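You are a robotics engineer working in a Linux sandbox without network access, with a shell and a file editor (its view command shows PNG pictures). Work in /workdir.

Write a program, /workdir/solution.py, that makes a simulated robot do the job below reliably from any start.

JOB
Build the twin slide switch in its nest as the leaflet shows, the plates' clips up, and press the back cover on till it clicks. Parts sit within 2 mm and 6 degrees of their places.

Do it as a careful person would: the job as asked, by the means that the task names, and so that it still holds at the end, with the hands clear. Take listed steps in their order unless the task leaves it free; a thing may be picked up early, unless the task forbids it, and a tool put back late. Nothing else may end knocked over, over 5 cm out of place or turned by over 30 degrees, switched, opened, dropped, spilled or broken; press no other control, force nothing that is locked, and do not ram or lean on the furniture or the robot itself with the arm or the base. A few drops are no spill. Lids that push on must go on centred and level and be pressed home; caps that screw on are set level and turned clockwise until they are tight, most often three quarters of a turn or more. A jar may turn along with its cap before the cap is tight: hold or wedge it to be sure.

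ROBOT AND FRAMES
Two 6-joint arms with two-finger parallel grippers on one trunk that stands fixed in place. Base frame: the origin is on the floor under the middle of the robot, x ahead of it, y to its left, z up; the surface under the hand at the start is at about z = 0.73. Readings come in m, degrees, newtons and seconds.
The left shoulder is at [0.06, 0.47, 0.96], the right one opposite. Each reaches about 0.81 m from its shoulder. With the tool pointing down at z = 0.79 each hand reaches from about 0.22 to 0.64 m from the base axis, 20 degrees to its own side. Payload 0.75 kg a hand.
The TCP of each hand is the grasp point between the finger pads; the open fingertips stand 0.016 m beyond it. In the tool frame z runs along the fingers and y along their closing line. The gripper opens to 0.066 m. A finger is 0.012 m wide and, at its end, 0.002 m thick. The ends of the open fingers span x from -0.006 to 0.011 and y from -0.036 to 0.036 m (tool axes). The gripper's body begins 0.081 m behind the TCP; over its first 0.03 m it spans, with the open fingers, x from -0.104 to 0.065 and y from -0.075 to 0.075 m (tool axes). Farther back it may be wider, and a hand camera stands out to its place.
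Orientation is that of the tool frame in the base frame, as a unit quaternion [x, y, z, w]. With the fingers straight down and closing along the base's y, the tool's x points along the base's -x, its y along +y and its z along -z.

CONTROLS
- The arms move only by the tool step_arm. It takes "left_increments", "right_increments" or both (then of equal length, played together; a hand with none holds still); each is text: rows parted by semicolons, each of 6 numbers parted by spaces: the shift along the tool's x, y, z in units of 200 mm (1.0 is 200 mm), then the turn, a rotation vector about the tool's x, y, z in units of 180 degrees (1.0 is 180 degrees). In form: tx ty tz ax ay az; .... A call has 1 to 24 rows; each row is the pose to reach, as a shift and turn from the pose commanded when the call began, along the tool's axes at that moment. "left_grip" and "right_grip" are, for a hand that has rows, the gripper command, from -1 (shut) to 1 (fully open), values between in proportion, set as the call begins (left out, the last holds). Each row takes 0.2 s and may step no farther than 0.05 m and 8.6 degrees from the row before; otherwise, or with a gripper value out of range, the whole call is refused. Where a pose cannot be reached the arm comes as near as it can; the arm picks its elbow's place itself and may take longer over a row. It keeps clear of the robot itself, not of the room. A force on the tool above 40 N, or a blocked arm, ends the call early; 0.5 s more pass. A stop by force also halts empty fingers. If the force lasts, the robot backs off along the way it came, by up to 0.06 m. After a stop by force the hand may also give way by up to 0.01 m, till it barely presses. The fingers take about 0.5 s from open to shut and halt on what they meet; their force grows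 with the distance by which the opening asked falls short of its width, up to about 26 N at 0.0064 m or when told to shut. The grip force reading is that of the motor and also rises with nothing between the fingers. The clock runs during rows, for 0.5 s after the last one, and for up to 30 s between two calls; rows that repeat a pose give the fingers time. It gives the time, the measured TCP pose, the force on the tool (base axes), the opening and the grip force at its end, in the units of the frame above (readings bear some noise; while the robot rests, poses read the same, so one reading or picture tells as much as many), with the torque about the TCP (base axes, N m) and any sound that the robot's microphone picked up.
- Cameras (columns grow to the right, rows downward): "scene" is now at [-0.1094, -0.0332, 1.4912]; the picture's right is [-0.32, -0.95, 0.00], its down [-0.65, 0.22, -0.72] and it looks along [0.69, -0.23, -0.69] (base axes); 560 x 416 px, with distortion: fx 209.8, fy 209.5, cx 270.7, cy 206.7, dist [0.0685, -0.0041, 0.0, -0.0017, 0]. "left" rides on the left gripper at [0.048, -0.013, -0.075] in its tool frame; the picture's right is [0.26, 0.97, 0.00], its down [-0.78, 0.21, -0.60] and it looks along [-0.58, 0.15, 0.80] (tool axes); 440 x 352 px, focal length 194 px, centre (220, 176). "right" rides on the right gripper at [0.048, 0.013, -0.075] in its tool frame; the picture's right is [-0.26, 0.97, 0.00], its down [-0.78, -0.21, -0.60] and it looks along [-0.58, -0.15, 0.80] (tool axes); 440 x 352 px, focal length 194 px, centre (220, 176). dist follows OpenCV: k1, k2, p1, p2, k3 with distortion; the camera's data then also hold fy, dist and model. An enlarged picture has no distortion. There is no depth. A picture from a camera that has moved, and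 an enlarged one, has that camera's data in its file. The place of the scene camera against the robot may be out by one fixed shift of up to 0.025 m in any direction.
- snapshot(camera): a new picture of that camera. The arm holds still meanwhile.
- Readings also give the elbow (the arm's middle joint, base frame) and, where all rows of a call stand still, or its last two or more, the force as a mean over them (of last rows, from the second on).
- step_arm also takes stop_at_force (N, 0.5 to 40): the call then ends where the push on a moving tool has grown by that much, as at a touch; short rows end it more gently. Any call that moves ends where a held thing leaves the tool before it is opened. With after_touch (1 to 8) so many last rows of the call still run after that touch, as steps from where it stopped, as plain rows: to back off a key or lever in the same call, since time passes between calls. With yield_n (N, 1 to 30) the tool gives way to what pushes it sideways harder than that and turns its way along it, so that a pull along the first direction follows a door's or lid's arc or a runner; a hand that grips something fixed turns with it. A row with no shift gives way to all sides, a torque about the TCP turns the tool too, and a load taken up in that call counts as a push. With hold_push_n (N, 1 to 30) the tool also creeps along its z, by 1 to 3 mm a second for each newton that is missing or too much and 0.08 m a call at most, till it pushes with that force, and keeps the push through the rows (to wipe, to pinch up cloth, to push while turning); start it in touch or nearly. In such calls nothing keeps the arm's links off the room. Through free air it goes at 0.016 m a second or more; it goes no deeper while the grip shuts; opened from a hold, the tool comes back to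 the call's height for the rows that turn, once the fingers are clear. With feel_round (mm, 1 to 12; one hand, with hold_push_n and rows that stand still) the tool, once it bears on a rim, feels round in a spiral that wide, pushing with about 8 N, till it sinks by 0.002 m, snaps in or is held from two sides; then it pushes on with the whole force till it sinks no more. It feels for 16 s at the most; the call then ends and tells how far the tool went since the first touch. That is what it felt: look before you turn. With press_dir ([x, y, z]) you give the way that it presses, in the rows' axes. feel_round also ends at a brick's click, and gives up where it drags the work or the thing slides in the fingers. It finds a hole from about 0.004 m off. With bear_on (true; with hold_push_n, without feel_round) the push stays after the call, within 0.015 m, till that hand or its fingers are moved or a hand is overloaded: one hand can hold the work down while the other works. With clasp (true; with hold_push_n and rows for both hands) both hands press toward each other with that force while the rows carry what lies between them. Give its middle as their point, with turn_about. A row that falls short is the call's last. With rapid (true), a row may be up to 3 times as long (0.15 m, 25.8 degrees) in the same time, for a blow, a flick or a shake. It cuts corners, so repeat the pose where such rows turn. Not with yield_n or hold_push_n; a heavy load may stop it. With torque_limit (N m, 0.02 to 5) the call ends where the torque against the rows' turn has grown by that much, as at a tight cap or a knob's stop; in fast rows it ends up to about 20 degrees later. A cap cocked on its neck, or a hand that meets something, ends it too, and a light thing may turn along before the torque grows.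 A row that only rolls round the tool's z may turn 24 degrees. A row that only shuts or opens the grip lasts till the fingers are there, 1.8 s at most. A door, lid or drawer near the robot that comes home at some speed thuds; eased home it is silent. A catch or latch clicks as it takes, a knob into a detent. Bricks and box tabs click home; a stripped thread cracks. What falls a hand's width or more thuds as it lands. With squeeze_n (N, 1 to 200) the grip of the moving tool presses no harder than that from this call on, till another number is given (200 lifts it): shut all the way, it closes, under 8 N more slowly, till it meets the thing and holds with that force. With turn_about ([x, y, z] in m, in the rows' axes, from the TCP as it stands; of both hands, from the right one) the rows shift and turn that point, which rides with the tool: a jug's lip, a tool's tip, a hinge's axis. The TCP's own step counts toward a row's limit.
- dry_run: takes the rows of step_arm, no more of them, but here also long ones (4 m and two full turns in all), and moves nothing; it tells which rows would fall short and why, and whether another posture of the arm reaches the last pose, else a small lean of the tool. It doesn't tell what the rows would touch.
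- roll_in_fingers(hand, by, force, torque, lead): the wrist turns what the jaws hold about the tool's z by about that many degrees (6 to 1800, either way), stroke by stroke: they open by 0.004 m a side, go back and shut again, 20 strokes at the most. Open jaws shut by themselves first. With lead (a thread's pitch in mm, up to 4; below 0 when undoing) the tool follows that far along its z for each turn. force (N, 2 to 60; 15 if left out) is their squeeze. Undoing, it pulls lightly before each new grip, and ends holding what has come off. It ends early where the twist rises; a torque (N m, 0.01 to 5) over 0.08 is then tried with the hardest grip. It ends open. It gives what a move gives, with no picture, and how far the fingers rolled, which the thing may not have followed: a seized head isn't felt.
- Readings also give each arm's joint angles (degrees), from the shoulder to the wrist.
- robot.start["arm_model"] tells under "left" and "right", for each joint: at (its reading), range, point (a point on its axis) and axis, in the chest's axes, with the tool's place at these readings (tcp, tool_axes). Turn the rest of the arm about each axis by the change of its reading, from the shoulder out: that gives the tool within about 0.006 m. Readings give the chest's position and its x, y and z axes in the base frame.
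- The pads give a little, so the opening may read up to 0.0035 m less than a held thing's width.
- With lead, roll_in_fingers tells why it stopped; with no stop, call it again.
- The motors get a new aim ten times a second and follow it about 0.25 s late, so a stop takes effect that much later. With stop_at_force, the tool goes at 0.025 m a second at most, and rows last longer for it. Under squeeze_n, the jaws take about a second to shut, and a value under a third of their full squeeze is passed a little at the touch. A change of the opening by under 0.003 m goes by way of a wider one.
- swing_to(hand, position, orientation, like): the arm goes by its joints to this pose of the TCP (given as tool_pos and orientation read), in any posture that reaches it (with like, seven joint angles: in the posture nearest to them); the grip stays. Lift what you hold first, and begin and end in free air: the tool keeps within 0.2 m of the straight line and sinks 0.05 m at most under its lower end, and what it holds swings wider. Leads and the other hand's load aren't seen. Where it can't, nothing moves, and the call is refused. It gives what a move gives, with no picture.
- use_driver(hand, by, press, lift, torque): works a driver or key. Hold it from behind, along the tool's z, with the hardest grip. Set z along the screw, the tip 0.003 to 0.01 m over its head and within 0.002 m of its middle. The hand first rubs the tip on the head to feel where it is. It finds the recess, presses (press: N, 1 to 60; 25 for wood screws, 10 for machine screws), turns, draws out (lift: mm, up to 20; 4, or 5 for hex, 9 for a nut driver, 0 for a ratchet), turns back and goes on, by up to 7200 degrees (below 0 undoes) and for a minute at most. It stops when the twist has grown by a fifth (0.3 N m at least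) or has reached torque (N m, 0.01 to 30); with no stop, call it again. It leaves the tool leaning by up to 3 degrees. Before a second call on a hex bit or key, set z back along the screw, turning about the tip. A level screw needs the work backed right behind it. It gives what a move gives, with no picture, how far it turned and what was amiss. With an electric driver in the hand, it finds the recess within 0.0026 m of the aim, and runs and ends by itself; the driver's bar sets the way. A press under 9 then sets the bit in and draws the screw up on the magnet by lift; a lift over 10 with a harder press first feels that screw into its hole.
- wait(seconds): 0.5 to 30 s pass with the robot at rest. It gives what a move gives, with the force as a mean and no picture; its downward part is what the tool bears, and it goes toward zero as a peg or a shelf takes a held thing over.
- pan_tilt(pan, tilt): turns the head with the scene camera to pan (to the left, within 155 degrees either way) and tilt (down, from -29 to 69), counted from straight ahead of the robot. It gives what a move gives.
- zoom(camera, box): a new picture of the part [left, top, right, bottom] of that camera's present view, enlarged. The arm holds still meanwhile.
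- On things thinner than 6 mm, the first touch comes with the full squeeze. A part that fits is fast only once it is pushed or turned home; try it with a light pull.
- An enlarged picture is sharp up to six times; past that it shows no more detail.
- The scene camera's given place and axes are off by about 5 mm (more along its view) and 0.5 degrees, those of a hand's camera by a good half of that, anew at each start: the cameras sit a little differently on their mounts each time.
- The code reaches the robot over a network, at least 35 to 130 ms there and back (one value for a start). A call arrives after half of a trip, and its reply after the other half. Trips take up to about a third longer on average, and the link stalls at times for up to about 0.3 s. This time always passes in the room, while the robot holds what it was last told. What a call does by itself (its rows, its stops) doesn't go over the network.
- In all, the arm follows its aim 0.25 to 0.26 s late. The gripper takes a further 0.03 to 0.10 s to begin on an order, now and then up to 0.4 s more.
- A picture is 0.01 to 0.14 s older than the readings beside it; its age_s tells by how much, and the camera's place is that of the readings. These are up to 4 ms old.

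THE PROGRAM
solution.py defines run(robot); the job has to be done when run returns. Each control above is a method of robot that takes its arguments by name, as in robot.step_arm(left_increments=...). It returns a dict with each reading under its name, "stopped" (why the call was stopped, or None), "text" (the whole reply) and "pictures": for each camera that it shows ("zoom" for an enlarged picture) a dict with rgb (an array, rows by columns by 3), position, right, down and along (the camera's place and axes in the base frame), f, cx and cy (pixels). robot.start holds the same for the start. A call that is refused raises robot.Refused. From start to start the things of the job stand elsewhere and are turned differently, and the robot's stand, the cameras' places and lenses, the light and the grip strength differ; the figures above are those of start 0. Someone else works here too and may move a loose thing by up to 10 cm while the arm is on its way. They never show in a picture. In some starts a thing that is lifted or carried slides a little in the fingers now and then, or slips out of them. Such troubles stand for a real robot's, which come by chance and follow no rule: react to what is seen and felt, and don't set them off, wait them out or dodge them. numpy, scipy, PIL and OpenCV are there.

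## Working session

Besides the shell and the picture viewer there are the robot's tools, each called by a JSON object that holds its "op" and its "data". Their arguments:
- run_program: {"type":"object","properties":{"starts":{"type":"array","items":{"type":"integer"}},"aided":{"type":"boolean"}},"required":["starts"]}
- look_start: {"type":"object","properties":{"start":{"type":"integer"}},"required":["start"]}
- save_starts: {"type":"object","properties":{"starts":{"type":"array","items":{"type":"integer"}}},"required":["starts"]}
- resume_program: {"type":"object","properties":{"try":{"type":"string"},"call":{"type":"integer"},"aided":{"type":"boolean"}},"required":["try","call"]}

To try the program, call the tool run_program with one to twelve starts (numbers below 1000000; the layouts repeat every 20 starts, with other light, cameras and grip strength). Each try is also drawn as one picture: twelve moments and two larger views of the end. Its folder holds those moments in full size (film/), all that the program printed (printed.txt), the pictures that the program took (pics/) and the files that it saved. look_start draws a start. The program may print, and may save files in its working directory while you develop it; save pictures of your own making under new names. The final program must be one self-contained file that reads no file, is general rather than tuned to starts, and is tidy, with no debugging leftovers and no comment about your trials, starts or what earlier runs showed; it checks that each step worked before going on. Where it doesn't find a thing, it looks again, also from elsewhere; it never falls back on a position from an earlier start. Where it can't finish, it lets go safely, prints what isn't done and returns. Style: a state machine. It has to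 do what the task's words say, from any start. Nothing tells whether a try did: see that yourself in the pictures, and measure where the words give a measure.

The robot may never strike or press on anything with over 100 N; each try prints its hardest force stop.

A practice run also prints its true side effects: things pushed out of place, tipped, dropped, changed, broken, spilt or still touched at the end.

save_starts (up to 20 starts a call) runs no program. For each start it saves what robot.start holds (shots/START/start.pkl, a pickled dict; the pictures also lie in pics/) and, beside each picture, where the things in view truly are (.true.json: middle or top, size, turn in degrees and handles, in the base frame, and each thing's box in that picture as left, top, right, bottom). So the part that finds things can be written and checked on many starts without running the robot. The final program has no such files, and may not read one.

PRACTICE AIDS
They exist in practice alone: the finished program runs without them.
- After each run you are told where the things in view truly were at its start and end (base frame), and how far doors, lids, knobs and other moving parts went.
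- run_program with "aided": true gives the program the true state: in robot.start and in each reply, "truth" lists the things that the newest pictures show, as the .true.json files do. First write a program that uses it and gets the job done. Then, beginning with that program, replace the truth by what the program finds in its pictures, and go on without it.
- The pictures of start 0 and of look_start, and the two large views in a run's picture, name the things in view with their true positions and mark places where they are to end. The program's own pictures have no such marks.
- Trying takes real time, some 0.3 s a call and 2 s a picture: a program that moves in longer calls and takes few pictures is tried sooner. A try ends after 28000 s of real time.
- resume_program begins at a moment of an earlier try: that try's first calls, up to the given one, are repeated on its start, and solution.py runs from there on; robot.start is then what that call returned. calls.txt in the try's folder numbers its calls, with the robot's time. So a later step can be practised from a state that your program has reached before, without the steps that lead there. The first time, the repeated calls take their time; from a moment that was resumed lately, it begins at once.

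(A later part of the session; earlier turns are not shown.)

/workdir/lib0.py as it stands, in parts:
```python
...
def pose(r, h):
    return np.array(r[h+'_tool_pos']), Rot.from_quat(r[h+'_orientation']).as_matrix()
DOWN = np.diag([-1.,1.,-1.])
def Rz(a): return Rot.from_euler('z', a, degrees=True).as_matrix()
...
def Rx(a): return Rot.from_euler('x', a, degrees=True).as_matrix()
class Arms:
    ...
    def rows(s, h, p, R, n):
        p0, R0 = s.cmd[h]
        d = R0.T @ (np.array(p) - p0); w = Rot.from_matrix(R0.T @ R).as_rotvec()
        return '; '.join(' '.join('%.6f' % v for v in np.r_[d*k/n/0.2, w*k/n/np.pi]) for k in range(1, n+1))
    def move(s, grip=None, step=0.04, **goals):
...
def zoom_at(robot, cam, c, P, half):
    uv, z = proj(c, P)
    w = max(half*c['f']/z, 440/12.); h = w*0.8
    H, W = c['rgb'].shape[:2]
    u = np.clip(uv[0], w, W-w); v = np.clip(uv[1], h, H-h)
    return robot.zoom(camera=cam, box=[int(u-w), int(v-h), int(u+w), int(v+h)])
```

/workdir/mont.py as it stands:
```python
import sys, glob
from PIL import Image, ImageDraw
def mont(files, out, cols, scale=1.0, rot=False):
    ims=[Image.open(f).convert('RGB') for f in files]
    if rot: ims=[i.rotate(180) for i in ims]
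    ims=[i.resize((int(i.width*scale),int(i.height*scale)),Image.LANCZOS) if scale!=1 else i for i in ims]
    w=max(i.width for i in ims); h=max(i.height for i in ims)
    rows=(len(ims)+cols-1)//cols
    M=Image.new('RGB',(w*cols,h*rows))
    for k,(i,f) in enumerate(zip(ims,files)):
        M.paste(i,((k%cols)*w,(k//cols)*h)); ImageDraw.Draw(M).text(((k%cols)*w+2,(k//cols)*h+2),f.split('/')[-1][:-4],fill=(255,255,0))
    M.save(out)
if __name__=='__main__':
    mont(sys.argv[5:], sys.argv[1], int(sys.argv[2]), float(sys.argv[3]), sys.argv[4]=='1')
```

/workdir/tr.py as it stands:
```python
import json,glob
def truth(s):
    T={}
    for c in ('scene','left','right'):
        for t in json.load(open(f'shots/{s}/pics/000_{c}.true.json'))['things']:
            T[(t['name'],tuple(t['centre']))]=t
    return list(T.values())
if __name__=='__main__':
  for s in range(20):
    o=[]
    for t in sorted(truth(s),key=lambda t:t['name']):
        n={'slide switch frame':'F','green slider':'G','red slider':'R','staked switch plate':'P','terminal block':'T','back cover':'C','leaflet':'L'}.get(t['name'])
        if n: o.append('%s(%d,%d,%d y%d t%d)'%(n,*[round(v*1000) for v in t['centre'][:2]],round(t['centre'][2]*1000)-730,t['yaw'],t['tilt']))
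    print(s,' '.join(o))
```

```bash
cd /workdir; ls runs/006_start0/pics/*.png; for k in 005 006 009; do python3 - <<EOF
from mont import mont
mont([f'runs/006_start{s}/pics/${k}_zoom.png' for s in range(10)], '/tmp/m$k.png', 4, 0.7 if '$k'!='009' else 0.85, '$k'=='009')
EOF
done
```

```text
runs/006_start0/pics/000_left.png
runs/006_start0/pics/000_right.png
runs/006_start0/pics/000_scene.png
runs/006_start0/pics/003_scene.png
runs/006_start0/pics/004_zoom.png
runs/006_start0/pics/005_zoom.png
runs/006_start0/pics/006_zoom.png
runs/006_start0/pics/008_right.png
runs/006_start0/pics/009_zoom.png
```

View /tmp/m005.png

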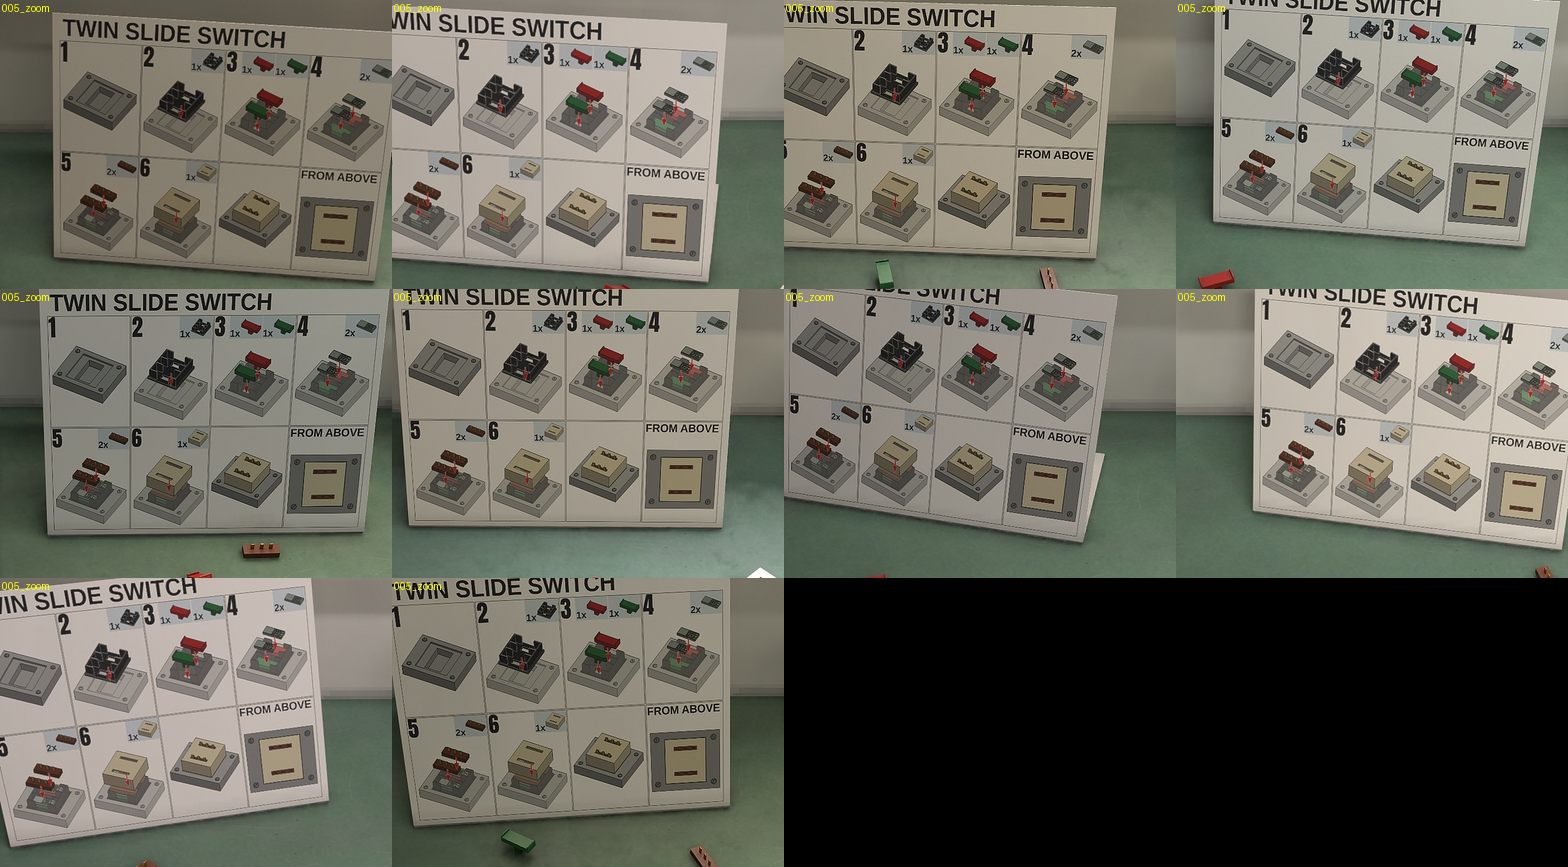

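View /tmp/m006.png

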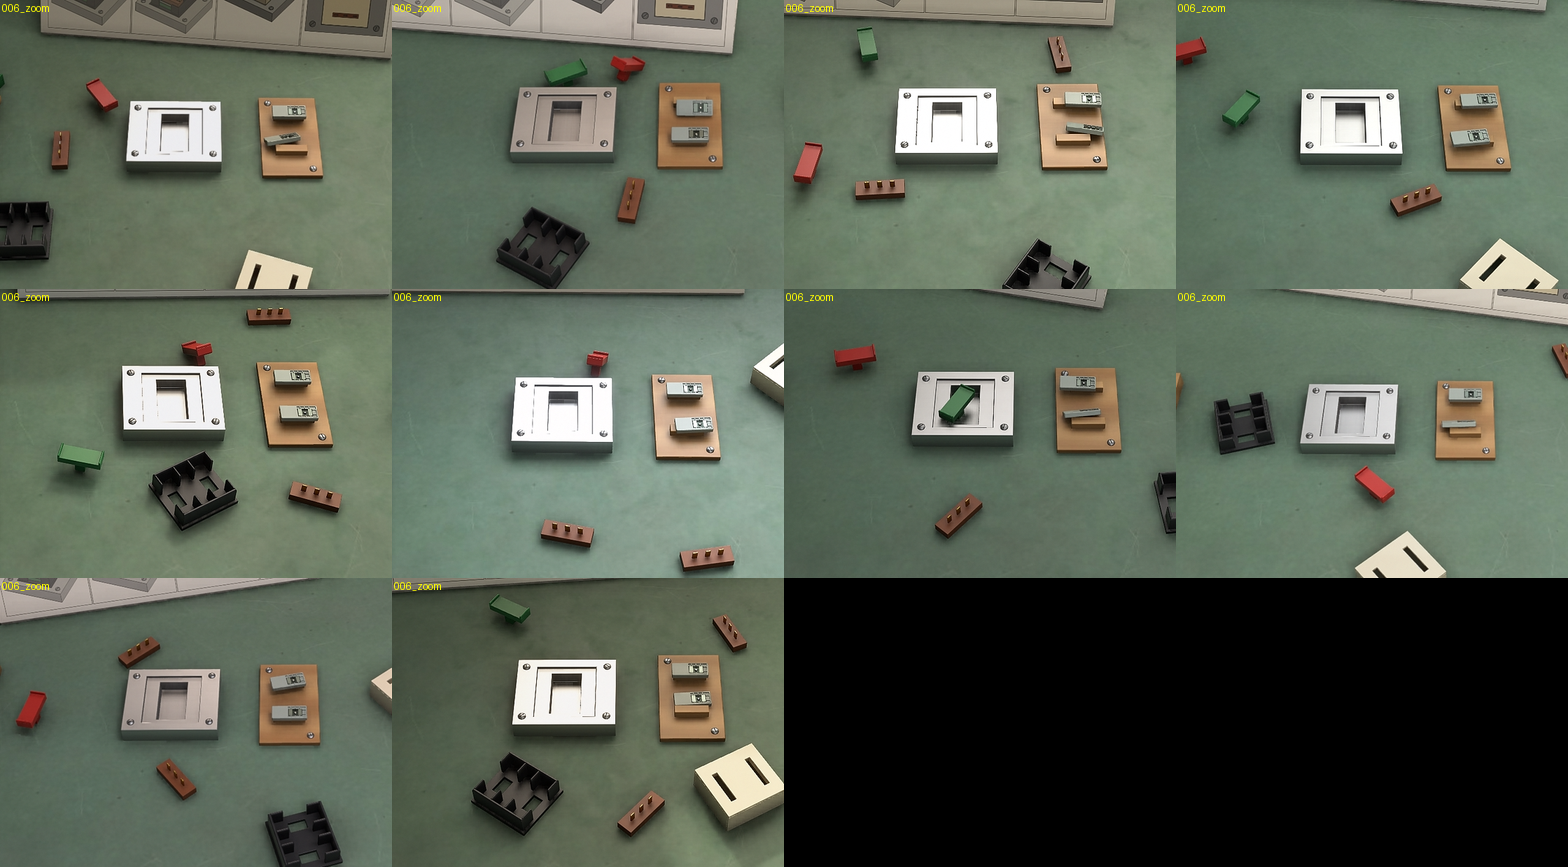

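View /tmp/m009.png

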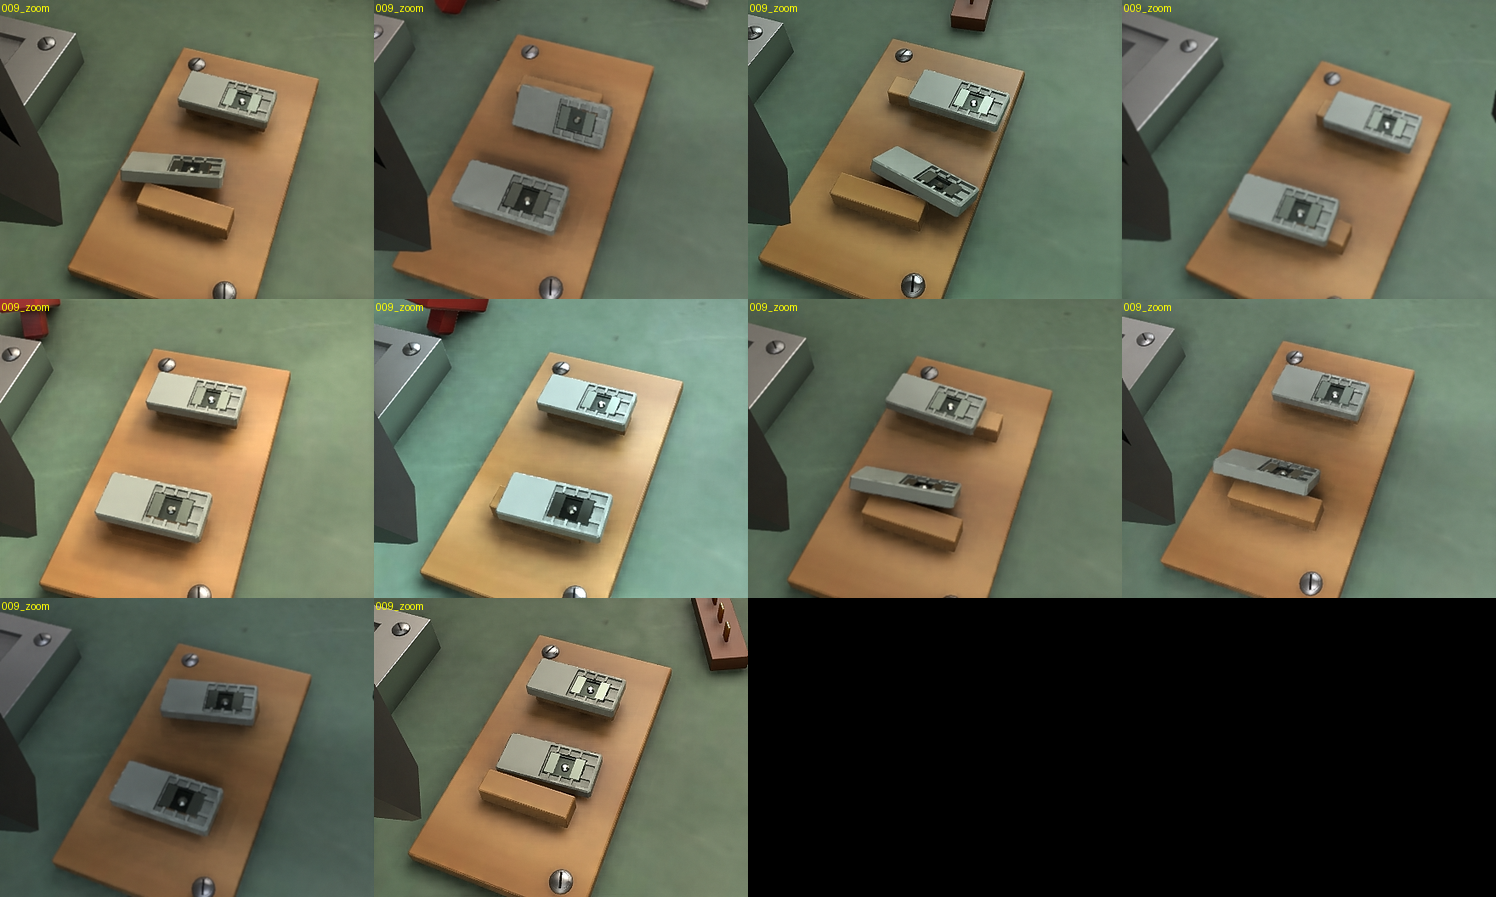

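```bash
cd /workdir
cat > kin.py <<'EOF'
class Kin:
    """Forward and inverse kinematics of one arm from robot.start['arm_model']."""
    def __init__(s, start, h):
        m = start['arm_model'][h]
        idx = [0, 1, 3, 4, 5, 6]
        C = np.array(start['chest axes']).T; c = np.array(start['chest position'])
        C = np.eye(3)
        s.q0 = np.radians(np.array(m['at'])[idx])
        s.pt = np.array(m['point'])[idx] @ C.T + c
        ax = np.array(m['axis'])[idx] @ C.T
        s.ax = ax / np.linalg.norm(ax, axis=1)[:, None]
        s.p0 = C @ m['tcp'] + c
        s.R0 = Rot.from_matrix(C @ np.array(m['tool_axes']).T).as_matrix()
        s.lim = np.radians(np.array(m['range'])[idx])
    def fk(s, q, jac=False):
        R = np.eye(3); t = np.zeros(3); A = []; P = []
        for a, p, d in zip(s.ax, s.pt, q - s.q0):
            A.append(R @ a); P.append(R @ p + t)
            Q = Rot.from_rotvec(a * d).as_matrix()
            t = t + R @ (p - Q @ p); R = R @ Q
        p = R @ s.p0 + t
        if not jac: return p, R @ s.R0
        A = np.array(A)
        return p, R @ s.R0, np.r_[np.cross(A, p - np.array(P)).T, A.T]
    def ik(s, p, R, q):
        q = np.array(q, float)
        for _ in range(50):
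            pp, RR, J = s.fk(q, True)
            e = np.r_[p - pp, Rot.from_matrix(R @ RR.T).as_rotvec()]
            if np.abs(e).max() < 1e-8: break
            d = np.linalg.solve(J.T @ J + 1e-8*np.eye(6), J.T @ e)
            q += d * min(1, 0.3/np.abs(d).max())
        return q
def joints(r, h): return np.radians(np.array(r[h+'_joint angles'])[[0,1,3,4,5,6]])
class Logged:
    def __init__(s, robot):
        s._r = robot; s.log = [('start', {}, {k:v for k,v in robot.start.items() if k!='pictures'})]; s.start = robot.start; s.Refused = robot.Refused
    def __getattr__(s, name):
        def f(**kw):
            r = getattr(s._r, name)(**kw)
            s.log.append((name, kw, {k:v for k,v in r.items() if k!='pictures'}))
            return r
        return f
    def save(s): pickle.dump(s.log, open('log.pkl','wb'))
EOF
cat lib0.py kin.py > solution.py; cat >> solution.py <<'EOF'
def run(robot):
    robot = Logged(robot)
    try: go(robot)
    finally: robot.save()
def go(robot):
    A = Arms(robot)
    import builtins
    global print
    pr = builtins.print
    print = lambda *a: None
    r = A.move(right=([0.25,-0.42,1.0],DOWN))
    R = Rx(-22)@Rz(90)@DOWN
    P = np.array([0.47,0.02,0.81])
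    r = robot.dry_run(left_increments=A.rows('left',P,R,2)); pr(r['text'])
    r = robot.swing_to(hand='left', position=list(P), orientation=list(Rot.from_matrix(R).as_quat())); pr(r['text'])
    A.cmd['left'] = (P,R)
    r = robot.snapshot(camera='left'); c = r['pictures']['left']
    pr(list(r.keys()))
    N = [0.49,0,0.75]
    for k in range(3): robot.wait(seconds=1)
    zoom_at(robot,'left',c,N,0.07)
    for ax in np.eye(3):
        for sg in (1,-1,-1,1):
            for k in range(4):
                P = P + ax*sg*0.002
                A.move(left=(P,R))
                if k%2==1: zoom_at(robot,'left',c,N,0.07)
    for k in range(4): robot.wait(seconds=2)
    zoom_at(robot,'left',c,N,0.07)
EOF
```

```text
(no output)
```

{"op": "run_program", "data": {"starts": [0]}}

```text
start 0: the program ran to its end; ended at 60 s after 85 calls; force stops 0; side effects: none; picture: runs/007_start0/film.png
truly, at the start (base frame, m): slide switch frame middle [0.368, 0.173, 0.74], turned 2.0 degrees; green slider middle [0.574, 0.241, 0.738], turned -120.0 degrees; red slider middle [0.54, 0.102, 0.742], turned 35.0 degrees; staked switch plate middle [0.484, -0.096, 0.742], turned -77.0 degrees; terminal block middle [0.473, 0.142, 0.739], turned -177.0 degrees; staked switch plate middle [0.519, -0.105, 0.746], turned -90.0 degrees; terminal block middle [0.592, -0.293, 0.739], turned 67.0 degrees; back cover middle [0.3, -0.075, 0.742], turned -18.0 degrees; nest insert middle [0.465, -0.395, 0.737], turned -94.0 degrees; leaflet middle [0.73, -0.033, 0.863], turned -95.0 degrees; guide pillar middle [0.65, -0.34, 0.78], turned -90.0 degrees
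truly, at the end (base frame, m): slide switch frame middle [0.368, 0.173, 0.74], turned 2.0 degrees; green slider middle [0.574, 0.241, 0.738], turned -120.0 degrees; red slider middle [0.54, 0.102, 0.742], turned 35.0 degrees; staked switch plate middle [0.484, -0.096, 0.742], turned -77.0 degrees; terminal block middle [0.473, 0.142, 0.739], turned -177.0 degrees; staked switch plate middle [0.519, -0.105, 0.746], turned -90.0 degrees; terminal block middle [0.592, -0.293, 0.739], turned 67.0 degrees; back cover middle [0.3, -0.075, 0.742], turned -18.0 degrees; leaflet middle [0.73, -0.033, 0.863], turned -95.0 degrees; nest insert middle [0.465, -0.395, 0.737], turned -94.0 degrees; guide pillar middle [0.65, -0.34, 0.78], turned -90.0 degrees; guide pillar middle [0.65, -0.38, 0.78], turned -90.0 degrees
every row is in reach
time_s: 4.0
left_tool_pos: [0.4641, 0.0242, 0.8001]
left_orientation: [-0.692, 0.699, -0.122, -0.133]
left_contact_force: [-13.8, 12.4, 3.5]
left_torque: [0.23, 0.17, -0.18]
left_finger_gap: 0.0659
left_finger_force: 0.0
left_joint angles: [42.6, 52.4, 0.0, 58.8, 19.1, 56.5, 123.2]
left_elbow: [0.2596, 0.284, 1.0979]
right_tool_pos: [0.2529, -0.4181, 0.9996]
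right_orientation: [-0.002, 1.0, 0.005, 0.0]
right_contact_force: [9.6, 3.6, 2.0]
right_torque: [0.05, -0.32, 0.0]
right_finger_gap: 0.0661
right_finger_force: 0.0
right_joint angles: [14.4, -29.7, 0.0, 129.4, 0.6, 80.1, 14.0]
right_elbow: [-0.0331, -0.4935, 1.2485]
chest position: [0.0001, 0.0001, 0.9601]
chest axes: [[1.0, 0.0, 0.0], [0.0, 1.0, 0.0], [0.0, 0.0, 1.0]]
head pan, tilt: [-18.8, 43.6]
['stopped', 'text', 'taken', 'pictures']
```

```bash
cd /workdir; cat > an1.py <<'EOF'
exec(open('lib0.py').read()); exec(open('kin.py').read())
import sys
np.set_printoptions(precision=2, suppress=True, linewidth=200)
L = pickle.load(open(sys.argv[1]+'/log.pkl','rb'))
K = Kin(L[0][2],'left')
cmd=None
for name,kw,r in L:
    if name=='swing_to':
        cmd=(np.array(kw['position']),Rot.from_quat(kw['orientation']).as_matrix())
    if cmd is None or 'left_tool_pos' not in r: continue
    if name=='step_arm':
        row=np.array(kw['left_increments'].split(';')[-1].split(),float)
        cmd=(cmd[0]+cmd[1]@row[:3]*0.2, cmd[1]@Rot.from_rotvec(row[3:]*np.pi).as_matrix())
    q=joints(r,'left'); p,R=pose(r,'left')
    qc=K.ik(*cmd,q); pf,Rf,J=K.fk(q,True)
    tau=J.T@np.r_[r['left_contact_force'],r['left_torque']]
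    print(name[:4], (cmd[0]-[.47,.02,.81])*1000, 'e',(p-cmd[0])*1000,'dq',np.degrees(qc-q),'tau',tau, 'fk',(pf-p)*1000 if name=='swing_to' else '')
EOF
python3 an1.py runs/007_start0
```

```text
swin [0. 0. 0.] e [-5.9  4.2 -9.9] dq [-0.12 -0.22 -1.15  0.31 -0.07  0.37] tau [ 1.32  1.14  4.62 -0.27  3.77 -0.1 ] fk [0.54 0.1  0.69]
wait [0. 0. 0.] e [-5.3  3.5 -9.8] dq [-0.12 -0.32 -1.05  0.31  0.13  0.27] tau [ 0.71  0.81  3.99 -0.35  3.33 -0.07] fk 
wait [0. 0. 0.] e [-5.   3.3 -9.7] dq [-0.12 -0.32 -1.05  0.21  0.13  0.27] tau [ 1.59  1.1   3.84 -0.1   3.13 -0.09] fk 
wait [0. 0. 0.] e [-4.7  3.2 -9.6] dq [-0.12 -0.42 -0.95  0.21  0.13  0.27] tau [ 1.31  0.16  2.98 -0.07  2.74 -0.08] fk 
step [2. 0. 0.] e [-5.   2.8 -9.1] dq [-0.16 -0.16 -1.36  0.16  0.51  0.26] tau [ 1.63  1.67  5.38 -0.28  3.94 -0.07] fk 
step [4. 0. 0.] e [-4.7  2.8 -8.8] dq [-0.2  -0.09 -1.38  0.12  0.59  0.26] tau [ 1.41  2.25  5.74 -0.34  3.97 -0.01] fk 
step [6. 0. 0.] e [-4.6  3.4 -9.9] dq [-0.13 -0.12 -1.42  0.08  0.67  0.25] tau [ 1.99  1.82  5.52 -0.12  4.04 -0.01] fk 
step [8. 0. 0.] e [-4.9  2.7 -9.3] dq [-0.17 -0.13 -1.37  0.03  0.66  0.25] tau [ 1.59  2.13  5.17 -0.14  3.58  0.01] fk 
step [6. 0. 0.] e [-2.7  2.7 -9.3] dq [-0.03 -0.52 -0.62  0.08  0.27  0.25] tau [ 0.56 -0.44  0.97  0.06  1.05 -0.04] fk 
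step [4. 0. 0.] e [ -1.7   3.3 -10.6] dq [ 0.1  -0.89 -0.18  0.12 -0.01  0.26] tau [-1.05 -2.46 -3.27  0.06 -1.73 -0.05] fk 
step [2. 0. 0.] e [ -2.    4.3 -14.5] dq [ 0.14 -1.26 -0.26  0.16  0.01  0.16] tau [-1.12 -2.1  -3.5   0.04 -2.07 -0.03] fk 
step [0. 0. 0.] e [ -2.4   6.1 -19.1] dq [ 0.18 -1.62 -0.45  0.21  0.13  0.17] tau [-1.46 -1.4  -3.84 -0.05 -2.64 -0.05] fk 
step [-2.  0.  0.] e [ -3.1   7.1 -22.4] dq [ 0.32 -1.88 -0.44  0.25  0.06  0.28] tau [-1.35 -1.85 -4.75  0.05 -3.2  -0.1 ] fk 
step [-4.  0.  0.] e [ -3.5   7.5 -25.1] dq [ 0.26 -2.23 -0.26  0.29 -0.    0.3 ] tau [-1.43 -1.5  -4.86  0.02 -3.46 -0.06] fk 
step [-6.  0.  0.] e [ -5.    7.6 -28.9] dq [ 0.2  -2.47 -0.38  0.23  0.14  0.31] tau [-1.77 -0.41 -4.8  -0.08 -3.8  -0.07] fk 
step [-8.  0.  0.] e [ -4.4   7.9 -30.2] dq [ 0.24 -2.71 -0.21  0.27  0.09  0.33] tau [-1.03 -0.45 -5.06  0.14 -3.94 -0.06] fk 
step [-6.  0.  0.] e [ -6.4   7.8 -30. ] dq [ 0.1  -2.37 -0.88  0.23  0.44  0.31] tau [-0.26  1.36 -0.7  -0.15 -1.12 -0.07] fk 
step [-4.  0.  0.] e [ -7.8   7.2 -28.1] dq [-0.04 -2.03 -1.26  0.19  0.6   0.3 ] tau [ 0.46  3.76  3.55 -0.45  1.36 -0.07] fk 
step [-2.  0.  0.] e [ -8.    4.8 -23.4] dq [-0.18 -1.68 -1.14  0.15  0.56  0.18] tau [ 0.5   2.72  3.74 -0.36  1.91 -0.  ] fk 
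step [0. 0. 0.] e [ -7.    4.3 -20.4] dq [-0.12 -1.32 -1.15  0.11  0.43  0.17] tau [ 1.57  2.89  4.41 -0.15  2.53 -0.03] fk 
step [ 0.  2. -0.] e [ -5.6   3.8 -20.1] dq [-0.17 -1.65 -0.5   0.21  0.18 -0.02] tau [ 0.09 -0.17 -1.31  0.09 -1.01 -0.04] fk 
step [ 0.  4. -0.] e [ -6.1   3.6 -22.2] dq [-0.22 -1.97 -0.27  0.22  0.04 -0.01] tau [-1.02 -1.48 -4.32  0.13 -2.96 -0.04] fk 
step [ 0.  6. -0.] e [ -6.6   4.6 -25.3] dq [-0.18 -2.18 -0.35  0.23  0.1   0.  ] tau [-1.32 -0.84 -4.51  0.05 -3.36 -0.02] fk 
step [ 0.  8. -0.] e [ -7.1   4.6 -27.7] dq [-0.13 -2.49 -0.24  0.24  0.06 -0.08] tau [-1.14 -1.16 -5.1   0.11 -3.73 -0.09] fk 
step [ 0.  6. -0.] e [ -7.1   6.7 -27.8] dq [ 0.02 -2.18 -0.85  0.13  0.3   0.2 ] tau [-0.47  0.98 -1.44 -0.05 -1.58 -0.02] fk 
step [ 0.  4. -0.] e [ -6.1   7.6 -25.9] dq [ 0.18 -1.87 -1.27  0.02  0.54  0.29] tau [ 0.96  3.72  3.71 -0.23  1.54 -0.01] fk 
step [ 0.  2. -0.] e [ -5.2   7.8 -23.2] dq [ 0.23 -1.55 -1.4  -0.09  0.58  0.38] tau [ 0.6   3.09  3.95 -0.31  1.96  0.01] fk 
step [0. 0. 0.] e [ -4.4   7.5 -20.3] dq [ 0.28 -1.22 -1.45 -0.09  0.63  0.47] tau [ 0.44  2.93  4.27 -0.33  2.3   0.06] fk 
step [ 0. -2.  0.] e [ -3.6   6.1 -16.5] dq [ 0.23 -0.89 -1.3  -0.1   0.69  0.36] tau [ 0.14  3.18  5.12 -0.48  2.96  0.03] fk 
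step [ 0. -4.  0.] e [ -2.6   5.6 -12.7] dq [ 0.18 -0.55 -1.16 -0.01  0.55  0.35] tau [ 0.88  2.77  5.43 -0.34  3.47  0.  ] fk 
step [ 0. -6.  0.] e [-2.1  4.5 -9.4] dq [ 0.23 -0.21 -1.23 -0.02  0.51  0.34] tau [ 0.04  2.01  5.54 -0.49  3.86  0.09] fk 
step [ 0. -8.  0.] e [-2.2  4.1 -9.4] dq [ 0.08 -0.26 -1.12 -0.03  0.59  0.23] tau [ 0.81  1.92  5.3  -0.32  3.76  0.03] fk 
step [ 0. -6.  0.] e [-2.2  2.  -9.7] dq [-0.07 -0.71 -0.33  0.08  0.31 -0.06] tau [-0.18 -0.88  0.51 -0.04  0.72  0.04] fk 
step [ 0. -4.  0.] e [-2.3  0.1 -9.9] dq [-0.22 -1.05  0.24  0.19  0.05 -0.25] tau [-0.18 -2.23 -3.    0.3  -1.72  0.02] fk 
step [ 0. -2.  0.] e [ -3.2   1.2 -13.7] dq [-0.17 -1.39  0.3   0.3  -0.11 -0.14] tau [-0.4  -1.82 -3.3   0.17 -1.98 -0.06] fk 
step [0. 0. 0.] e [ -4.5   1.8 -17.5] dq [-0.22 -1.72  0.15  0.31 -0.07 -0.13] tau [-0.7  -1.69 -3.98  0.15 -2.63 -0.07] fk 
step [0. 0. 2.] e [ -4.3   2.3 -19.7] dq [-0.12 -1.89 -0.01  0.25  0.15 -0.03] tau [-0.63 -1.35 -3.67  0.16 -2.68 -0.01] fk 
step [0. 0. 4.] e [ -4.6   3.8 -23.1] dq [-0.12 -1.97 -0.37  0.2   0.38  0.06] tau [-0.84 -0.88 -3.77  0.1  -3.02 -0.04] fk 
step [0. 0. 6.] e [ -4.7   3.9 -25.1] dq [-0.12 -2.14 -0.44  0.15  0.61  0.15] tau [-0.99 -0.04 -3.17  0.   -3.01 -0.02] fk 
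step [0. 0. 8.] e [ -5.6   4.8 -27.1] dq [-0.12 -2.31 -0.52  0.1   0.43  0.15] tau [-0.27  1.72 -0.03 -0.06 -0.93  0.02] fk 
step [0. 0. 6.] e [ -5.6   4.8 -24.8] dq [-0.02 -2.14 -0.44  0.15  0.21  0.05] tau [-0.82  0.74 -0.99 -0.15 -1.25 -0.02] fk 
step [0. 0. 4.] e [ -5.6   4.8 -22.6] dq [-0.02 -1.97 -0.37  0.2  -0.02 -0.04] tau [-0.2   0.73 -0.76 -0.   -0.86 -0.03] fk 
step [0. 0. 2.] e [ -5.3   4.4 -20.7] dq [-0.02 -1.79 -0.31  0.25 -0.15 -0.13] tau [-0.38 -0.74 -2.24  0.09 -1.47 -0.01] fk 
step [0. 0. 0.] e [ -4.6   4.4 -18.9] dq [-0.02 -1.52 -0.45  0.21  0.13 -0.03] tau [-0.71 -1.83 -4.12  0.2  -2.66 -0.02] fk 
step [ 0. -0. -2.] e [ -4.5   4.2 -16.9] dq [-0.02 -1.34 -0.39  0.26 -0.09 -0.02] tau [ 0.25 -0.17 -0.45  0.01 -0.09 -0.05] fk 
step [ 0. -0. -4.] e [ -4.3   4.2 -14.8] dq [-0.02 -1.16 -0.33  0.31 -0.21 -0.12] tau [ 0.37 -0.26  0.17 -0.01  0.46 -0.06] fk 
step [ 0. -0. -6.] e [ -3.6   3.4 -12.5] dq [-0.02 -0.98 -0.28  0.26 -0.13 -0.01] tau [-0.31 -1.57 -2.76  0.14 -1.56 -0.05] fk 
step [ 0. -0. -8.] e [ -3.3   3.1 -10.5] dq [-0.02 -0.8  -0.23  0.32 -0.15 -0.1 ] tau [ 0.15 -1.71 -1.9   0.19 -0.74 -0.04] fk 
step [ 0. -0. -6.] e [ -3.4   3.2 -12.7] dq [-0.02 -0.98 -0.38  0.26  0.07 -0.01] tau [-0.42 -1.69 -2.97  0.14 -1.71 -0.05] fk 
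step [ 0. -0. -4.] e [ -3.4   3.3 -14.8] dq [-0.02 -1.16 -0.43  0.21  0.29  0.08] tau [ 0.37  0.03  0.25  0.01  0.12 -0.01] fk 
step [ 0. -0. -2.] e [ -3.4   3.4 -16.9] dq [-0.02 -1.34 -0.49  0.16  0.51  0.18] tau [-0.13 -1.11 -2.98  0.26 -2.26  0.  ] fk 
step [0. 0. 0.] e [ -4.1   3.6 -19.2] dq [-0.02 -1.52 -0.55  0.11  0.43  0.27] tau [-0.28  0.44  0.18 -0.09 -0.26  0.01] fk 
wait [0. 0. 0.] e [ -4.    3.7 -18.9] dq [-0.02 -1.52 -0.55  0.11  0.43  0.27] tau [-0.06  1.4   0.71 -0.16 -0.12 -0.02] fk 
wait [0. 0. 0.] e [ -4.    3.7 -18.7] dq [-0.02 -1.52 -0.55  0.11  0.43  0.27] tau [-0.36  1.14  0.58 -0.2  -0.12 -0.  ] fk 
wait [0. 0. 0.] e [ -3.9   3.8 -18.6] dq [-0.02 -1.52 -0.45  0.11  0.33  0.27] tau [-0.01  0.12 -0.23  0.03 -0.36  0.01] fk 
wait [0. 0. 0.] e [ -3.9   3.8 -18.4] dq [-0.02 -1.52 -0.45  0.11  0.33  0.27] tau [-0.14 -0.18 -0.41 -0.02 -0.38 -0.03] fk 
```

```bash
cd /workdir; python3 mont.py /tmp/m.png 3 1 0 runs/007_start0/pics/004_left.png $(ls runs/007_start0/pics/0*_zoom.png | head -2)
```

```text
(no output)
```

View /tmp/m.png

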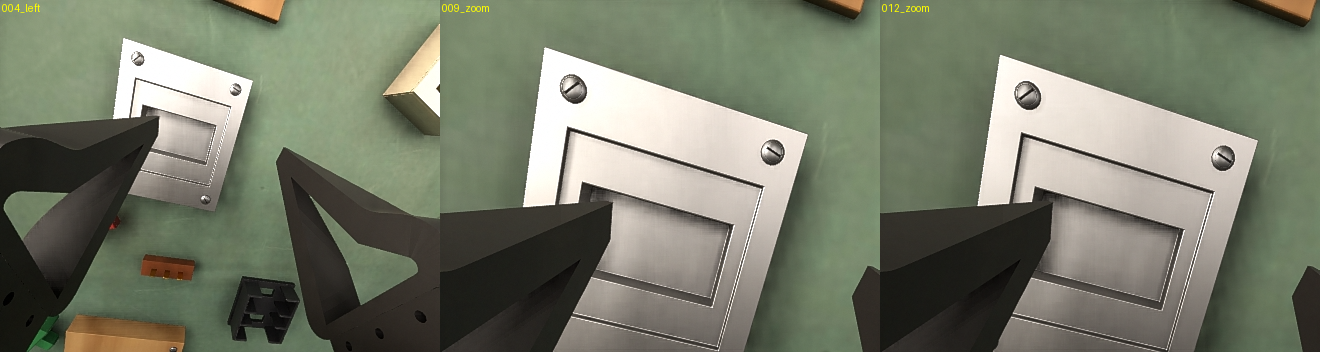

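```bash
cd /workdir; cat lib0.py kin.py > solution.py; cat >> solution.py <<'EOF'
def run(robot):
    robot = Logged(robot)
    try: go(robot)
    finally: robot.save()
def go(robot):
    A = Arms(robot)
    global print
    print = lambda *a: None
    r = A.move(right=([0.25,-0.42,1.0],DOWN))
    R = Rx(-22)@Rz(90)@DOWN
    P = np.array([0.47,0.02,0.85])
    r = robot.swing_to(hand='left', position=list(P), orientation=list(Rot.from_matrix(R).as_quat()))
    A.cmd['left'] = (P,R)
    K = Kin(robot.start,'left')
    q0 = K.ik(P,R,joints(r,'left'))
    r = robot.snapshot(camera='left'); c = r['pictures']['left']
    N = [0.49,0,0.75]
    st = np.radians([0.1,0.35,0.2,0.15,0.15,0.15])
    q = q0.copy()
    for sg,n in ((1,6),(-1,18),(1,18),(-1,18),(1,12)):
        for k in range(n):
            q = q + sg*st
            A.move(left=K.fk(q))
            if k%2==1: zoom_at(robot,'left',c,N,0.07)
EOF
cat > an2.py <<'EOF'
exec(open('lib0.py').read()); exec(open('kin.py').read())
import sys
np.set_printoptions(precision=2, suppress=True, linewidth=200)
L = pickle.load(open(sys.argv[1]+'/log.pkl','rb'))
K = Kin(L[0][2],'left')
cmd=None; out=[]
for name,kw,r in L:
    if name=='swing_to':
        cmd=(np.array(kw['position']),Rot.from_quat(kw['orientation']).as_matrix())
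    if cmd is None or 'left_tool_pos' not in r: continue
    if name=='step_arm':
        row=np.array(kw['left_increments'].split(';')[-1].split(),float)
        cmd=(cmd[0]+cmd[1]@row[:3]*0.2, cmd[1]@Rot.from_rotvec(row[3:]*np.pi).as_matrix())
    q=joints(r,'left'); p,R=pose(r,'left')
    qc=K.ik(*cmd,q); qm=K.ik(p,R,q)
    out.append(np.r_[np.degrees(qc),np.degrees(q),np.degrees(qm),r['left_contact_force']])
out=np.array(out)
import cv2
im=np.full((600,1200,3),255,np.uint8)
for j in range(6):
    x0=(j%3)*400; y0=(j//3)*300
    c=out[:,j]; m=out[:,6+j]; m2=out[:,12+j]; lo=min(c.min(),m.min()); hi=max(c.max(),m.max())
    for arr,col in ((c,(0,0,0)),(m,(0,0,255)),(m2,(255,0,0))):
        pts=np.stack([x0+10+np.arange(len(c))*380/len(c), y0+290-(arr-lo)/(hi-lo)*270],1)
        cv2.polylines(im,[(pts*16).astype(np.int32)],False,col,1,cv2.LINE_AA,4)
    cv2.putText(im,'j%d range %.2f'%(j,hi-lo),(x0+5,y0+15),0,0.5,(0,0,0))
cv2.imwrite('/tmp/m.png',im)
EOF
```

```text
(no output)
```

{"op": "run_program", "data": {"starts": [0]}}

```text
start 0: the program ran to its end; ended at 65 s after 111 calls; force stops 0; side effects: none; picture: runs/008_start0/film.png
truly, at the start (base frame, m): slide switch frame middle [0.368, 0.173, 0.74], turned 2.0 degrees; green slider middle [0.574, 0.241, 0.738], turned -120.0 degrees; red slider middle [0.54, 0.102, 0.742], turned 35.0 degrees; staked switch plate middle [0.484, -0.096, 0.742], turned -77.0 degrees; terminal block middle [0.473, 0.142, 0.739], turned -177.0 degrees; staked switch plate middle [0.519, -0.105, 0.746], turned -90.0 degrees; terminal block middle [0.592, -0.293, 0.739], turned 67.0 degrees; back cover middle [0.3, -0.075, 0.742], turned -18.0 degrees; nest insert middle [0.465, -0.395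, 0.737], turned -94.0 degrees; leaflet middle [0.73, -0.033, 0.863], turned -95.0 degrees; guide pillar middle [0.65, -0.34, 0.78], turned -90.0 degrees
truly, at the end (base frame, m): slide switch frame middle [0.368, 0.173, 0.74], turned 2.0 degrees; green slider middle [0.574, 0.241, 0.738], turned -120.0 degrees; red slider middle [0.54, 0.102, 0.742], turned 35.0 degrees; staked switch plate middle [0.484, -0.096, 0.742], turned -77.0 degrees; terminal block middle [0.473, 0.142, 0.739], turned -177.0 degrees; staked switch plate middle [0.519, -0.105, 0.746], turned -90.0 degrees; terminal block middle [0.592, -0.293, 0.739], turned 67.0 degrees; back cover middle [0.3, -0.075, 0.742], turned -18.0 degrees; leaflet middle [0.73, -0.033, 0.863], turned -95.0 degrees; nest insert middle [0.465, -0.395, 0.737], turned -94.0 degrees; guide pillar middle [0.65, -0.34, 0.78], turned -90.0 degrees; guide pillar middle [0.65, -0.38, 0.78], turned -90.0 degrees
```

```bash
cd /workdir; python3 an2.py runs/008_start0
```

```text
(no output)
```

View /tmp/m.png

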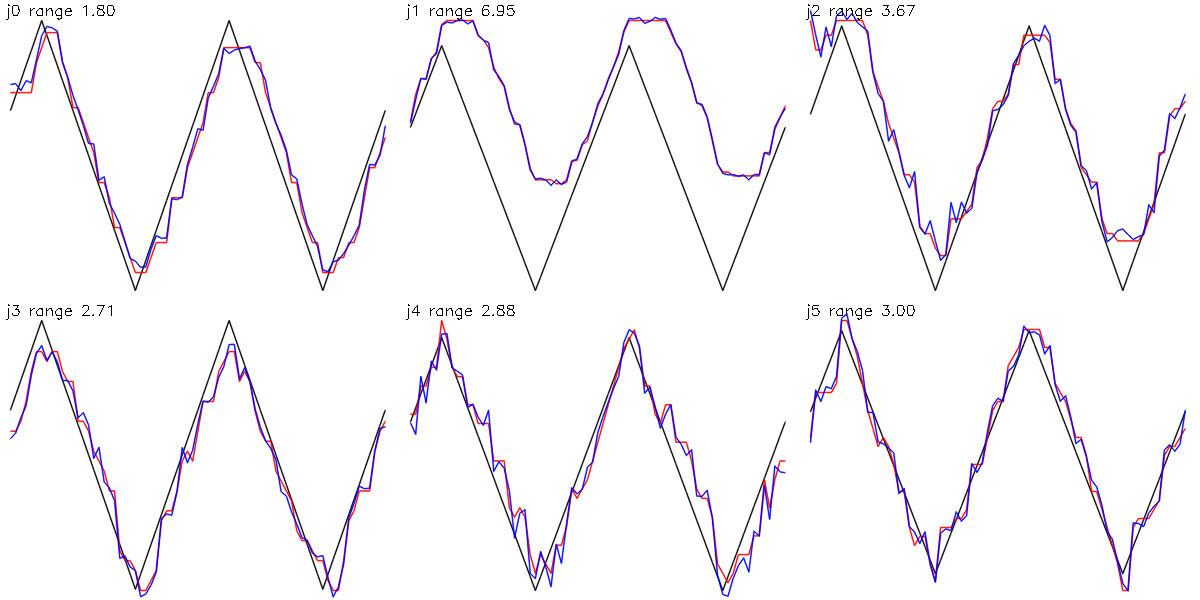

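```bash
cd /workdir; cat >> an2.py <<'EOF'
if len(sys.argv)>2:
  a,b=int(sys.argv[2]),int(sys.argv[3])
  T=[r['time_s'] for n,k,r in L if n in('step_arm','swing_to','wait')][1:]
  for i in range(a,b): print(i,T[i], 'dcmd %.2f'%(out[i,1]-out[i-1,1]),'dq',out[i,6:12]-out[i-1,6:12],'cmd-q',out[i,:6]-out[i,6:12],'F',out[i,18:])
EOF
python3 an2.py runs/008_start0 8 46
```

```text
8 10.9 dcmd -0.35 dq [ 0.   0.   0.   0.1 -0.3 -0.2] cmd-q [-0.12 -1.35 -0.47  0.01  0.02 -0.21] F [ 1.1 -1.2 -0.3]
9 11.8 dcmd -0.35 dq [ 0.   0.   0.   0.  -0.1 -0.2] cmd-q [-0.22 -1.7  -0.67 -0.14 -0.03 -0.16] F [ 1.8 -1.5 -1.3]
10 12.6 dcmd -0.35 dq [-0.2  0.   0.  -0.2  0.  -0.3] cmd-q [-0.12 -2.05 -0.87 -0.09 -0.18 -0.01] F [-0.7 -0.8 -2.5]
11 13.4 dcmd -0.35 dq [-0.1  0.  -0.2 -0.1 -0.3 -0.3] cmd-q [-0.12 -2.4  -0.87 -0.14 -0.03  0.14] F [ 5.5 -5.1 -3.2]
12 14.2 dcmd -0.35 dq [-0.2  0.  -0.5  0.   0.  -0.2] cmd-q [-0.02 -2.75 -0.57 -0.29 -0.18  0.19] F [-2.8  3.4 -5.5]
13 15.1 dcmd -0.35 dq [ 0.  -0.4 -0.2 -0.4 -0.2 -0.2] cmd-q [-0.12 -2.7  -0.57 -0.04 -0.13  0.24] F [ 13.8 -13.4  -3. ]
14 15.9 dcmd -0.35 dq [-0.1 -0.1 -0.2  0.   0.   0.1] cmd-q [-0.12 -2.95 -0.57 -0.19 -0.28 -0.01] F [-2.9  1.7 -5.9]
15 16.8 dcmd -0.35 dq [-0.1 -0.2 -0.3 -0.1  0.  -0.1] cmd-q [-0.12 -3.1  -0.47 -0.24 -0.43 -0.06] F [-2.7  0.5 -6.7]
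16 17.6 dcmd -0.35 dq [-0.1 -0.5 -0.2 -0.2 -0.4 -0.2] cmd-q [-0.12 -2.95 -0.47 -0.19 -0.18 -0.01] F [ 7.6 -6.7 -4.3]
17 18.5 dcmd -0.35 dq [-0.2 -0.3 -0.2 -0.1  0.  -0.3] cmd-q [-0.02 -3.   -0.47 -0.24 -0.33  0.14] F [ 2.5 -2.7 -4.7]
18 19.3 dcmd -0.35 dq [ 0.  -0.2 -0.3 -0.1  0.   0. ] cmd-q [-0.12 -3.15 -0.37 -0.29 -0.48 -0.01] F [-2.7  0.7 -5.5]
19 20.2 dcmd -0.35 dq [-0.1 -0.6  0.  -0.2 -0.5 -0.4] cmd-q [-0.12 -2.9  -0.57 -0.24 -0.13  0.24] F [ 9.6 -8.9 -3.8]
20 21.0 dcmd -0.35 dq [-0.2 -0.3 -0.1  0.  -0.1 -0.2] cmd-q [-0.02 -2.95 -0.67 -0.39 -0.18  0.29] F [ 0.3 -2.4 -6. ]
21 21.9 dcmd -0.35 dq [ 0.  -0.1 -0.6 -0.6  0.1  0.1] cmd-q [-0.12 -3.2  -0.27  0.06 -0.43  0.04] F [-1.4  0.4 -7.1]
22 22.7 dcmd -0.35 dq [-0.1 -0.5 -0.1 -0.1 -0.1  0. ] cmd-q [-0.12 -3.05 -0.37  0.01 -0.48 -0.11] F [ 1.1 -1.8 -5.3]
23 23.6 dcmd -0.35 dq [-0.1 -0.6  0.   0.  -0.4 -0.3] cmd-q [-0.12 -2.8  -0.57 -0.14 -0.23  0.04] F [ 8.7 -9.5 -3.8]
24 24.4 dcmd -0.35 dq [-0.1 -0.3 -0.2 -0.1 -0.2 -0.2] cmd-q [-0.12 -2.85 -0.57 -0.19 -0.18  0.09] F [ 3.6 -4.2 -4.6]
25 25.4 dcmd 0.35 dq [ 0.   0.  -0.1 -0.2  0.2  0.6] cmd-q [-0.02 -2.5  -0.27  0.16 -0.23 -0.36] F [-1.1  0.3 -4.5]
26 26.2 dcmd 0.35 dq [ 0.   0.   0.   0.  -0.1  0. ] cmd-q [ 0.08 -2.15 -0.07  0.31  0.02 -0.21] F [ 6.6 -4.  -2.5]
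27 27.1 dcmd 0.35 dq [ 0.1  0.   0.5  0.1 -0.1  0. ] cmd-q [ 0.08 -1.8  -0.37  0.36  0.27 -0.06] F [ 4.8 -3.9 -0.5]
28 27.9 dcmd 0.35 dq [ 0.1 -0.1  0.   0.1  0.3  0.1] cmd-q [ 0.08 -1.35 -0.17  0.41  0.12 -0.01] F [-4.4  4.6 -1. ]
29 28.8 dcmd 0.35 dq [0.  0.  0.  0.5 0.  0. ] cmd-q [ 0.18 -1.    0.03  0.06  0.27  0.14] F [-0.9 -0.2  0.8]
30 29.6 dcmd 0.35 dq [0.  0.1 0.1 0.1 0.2 0.1] cmd-q [ 0.28 -0.75  0.13  0.11  0.22  0.19] F [-3.5  2.3  1.7]
31 30.5 dcmd 0.35 dq [0.3 0.5 0.1 0.  0.4 0.5] cmd-q [ 0.08 -0.9   0.23  0.26 -0.03 -0.16] F [-6.8  7.4  0.7]
32 31.3 dcmd 0.35 dq [ 0.   0.   0.5  0.2 -0.1  0. ] cmd-q [ 0.18 -0.55 -0.07  0.21  0.22 -0.01] F [ 5.  -3.8  5.3]
33 32.2 dcmd 0.35 dq [0.  0.4 0.1 0.3 0.1 0. ] cmd-q [ 0.28 -0.6   0.03  0.06  0.27  0.14] F [ 0.6 -1.2  2.9]
34 33.0 dcmd 0.35 dq [0.2 0.1 0.3 0.1 0.1 0.3] cmd-q [ 0.18 -0.35 -0.07  0.11  0.32 -0.01] F [ 2.5 -2.7  2.9]
35 33.8 dcmd 0.35 dq [ 0.1  0.5  0.4 -0.1  0.2  0.3] cmd-q [ 0.18 -0.5  -0.27  0.36  0.27 -0.16] F [-6.7  6.1  1.3]
36 34.6 dcmd 0.35 dq [0.1 0.4 0.1 0.3 0.2 0.1] cmd-q [ 0.18 -0.55 -0.17  0.21  0.22 -0.11] F [-7.5  7.   1.4]
37 35.5 dcmd 0.35 dq [0.1 0.3 0.  0.3 0.2 0. ] cmd-q [ 0.18 -0.5   0.03  0.06  0.17  0.04] F [ 2.9 -2.   3.9]
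38 36.3 dcmd 0.35 dq [0.2 0.4 0.1 0.  0.2 0.4] cmd-q [ 0.08 -0.55  0.13  0.21  0.12 -0.21] F [-0.4  1.1  2.4]
39 37.1 dcmd 0.35 dq [0.  0.3 0.4 0.  0.2 0.1] cmd-q [ 0.18 -0.5  -0.07  0.36  0.07 -0.16] F [-4.6  4.4  1.6]
40 37.9 dcmd 0.35 dq [0.1 0.4 0.  0.3 0.2 0.1] cmd-q [ 0.18 -0.55  0.13  0.21  0.02 -0.11] F [-3.3  3.3  2.2]
41 38.9 dcmd 0.35 dq [0.2 0.5 0.4 0.1 0.2 0.2] cmd-q [ 0.08 -0.7  -0.07  0.26 -0.03 -0.16] F [-5.3  5.9  1.5]
42 39.6 dcmd 0.35 dq [0.  0.3 0.  0.1 0.1 0. ] cmd-q [ 0.18 -0.65  0.13  0.31  0.02 -0.01] F [-2.1  3.4  3. ]
43 40.5 dcmd -0.35 dq [0.  0.  0.  0.  0.1 0. ] cmd-q [ 0.08 -1.   -0.07  0.16 -0.23 -0.16] F [-10.5   9.8   0.5]
44 41.5 dcmd -0.35 dq [ 0.   0.   0.  -0.3 -0.2  0. ] cmd-q [-0.02 -1.35 -0.27  0.31 -0.18 -0.31] F [ 2.  -2.1  0.9]
45 42.4 dcmd -0.35 dq [ 0.   0.   0.   0.1 -0.4 -0.2] cmd-q [-0.12 -1.7  -0.47  0.06  0.07 -0.26] F [ 6.4 -6.3 -1.4]
```

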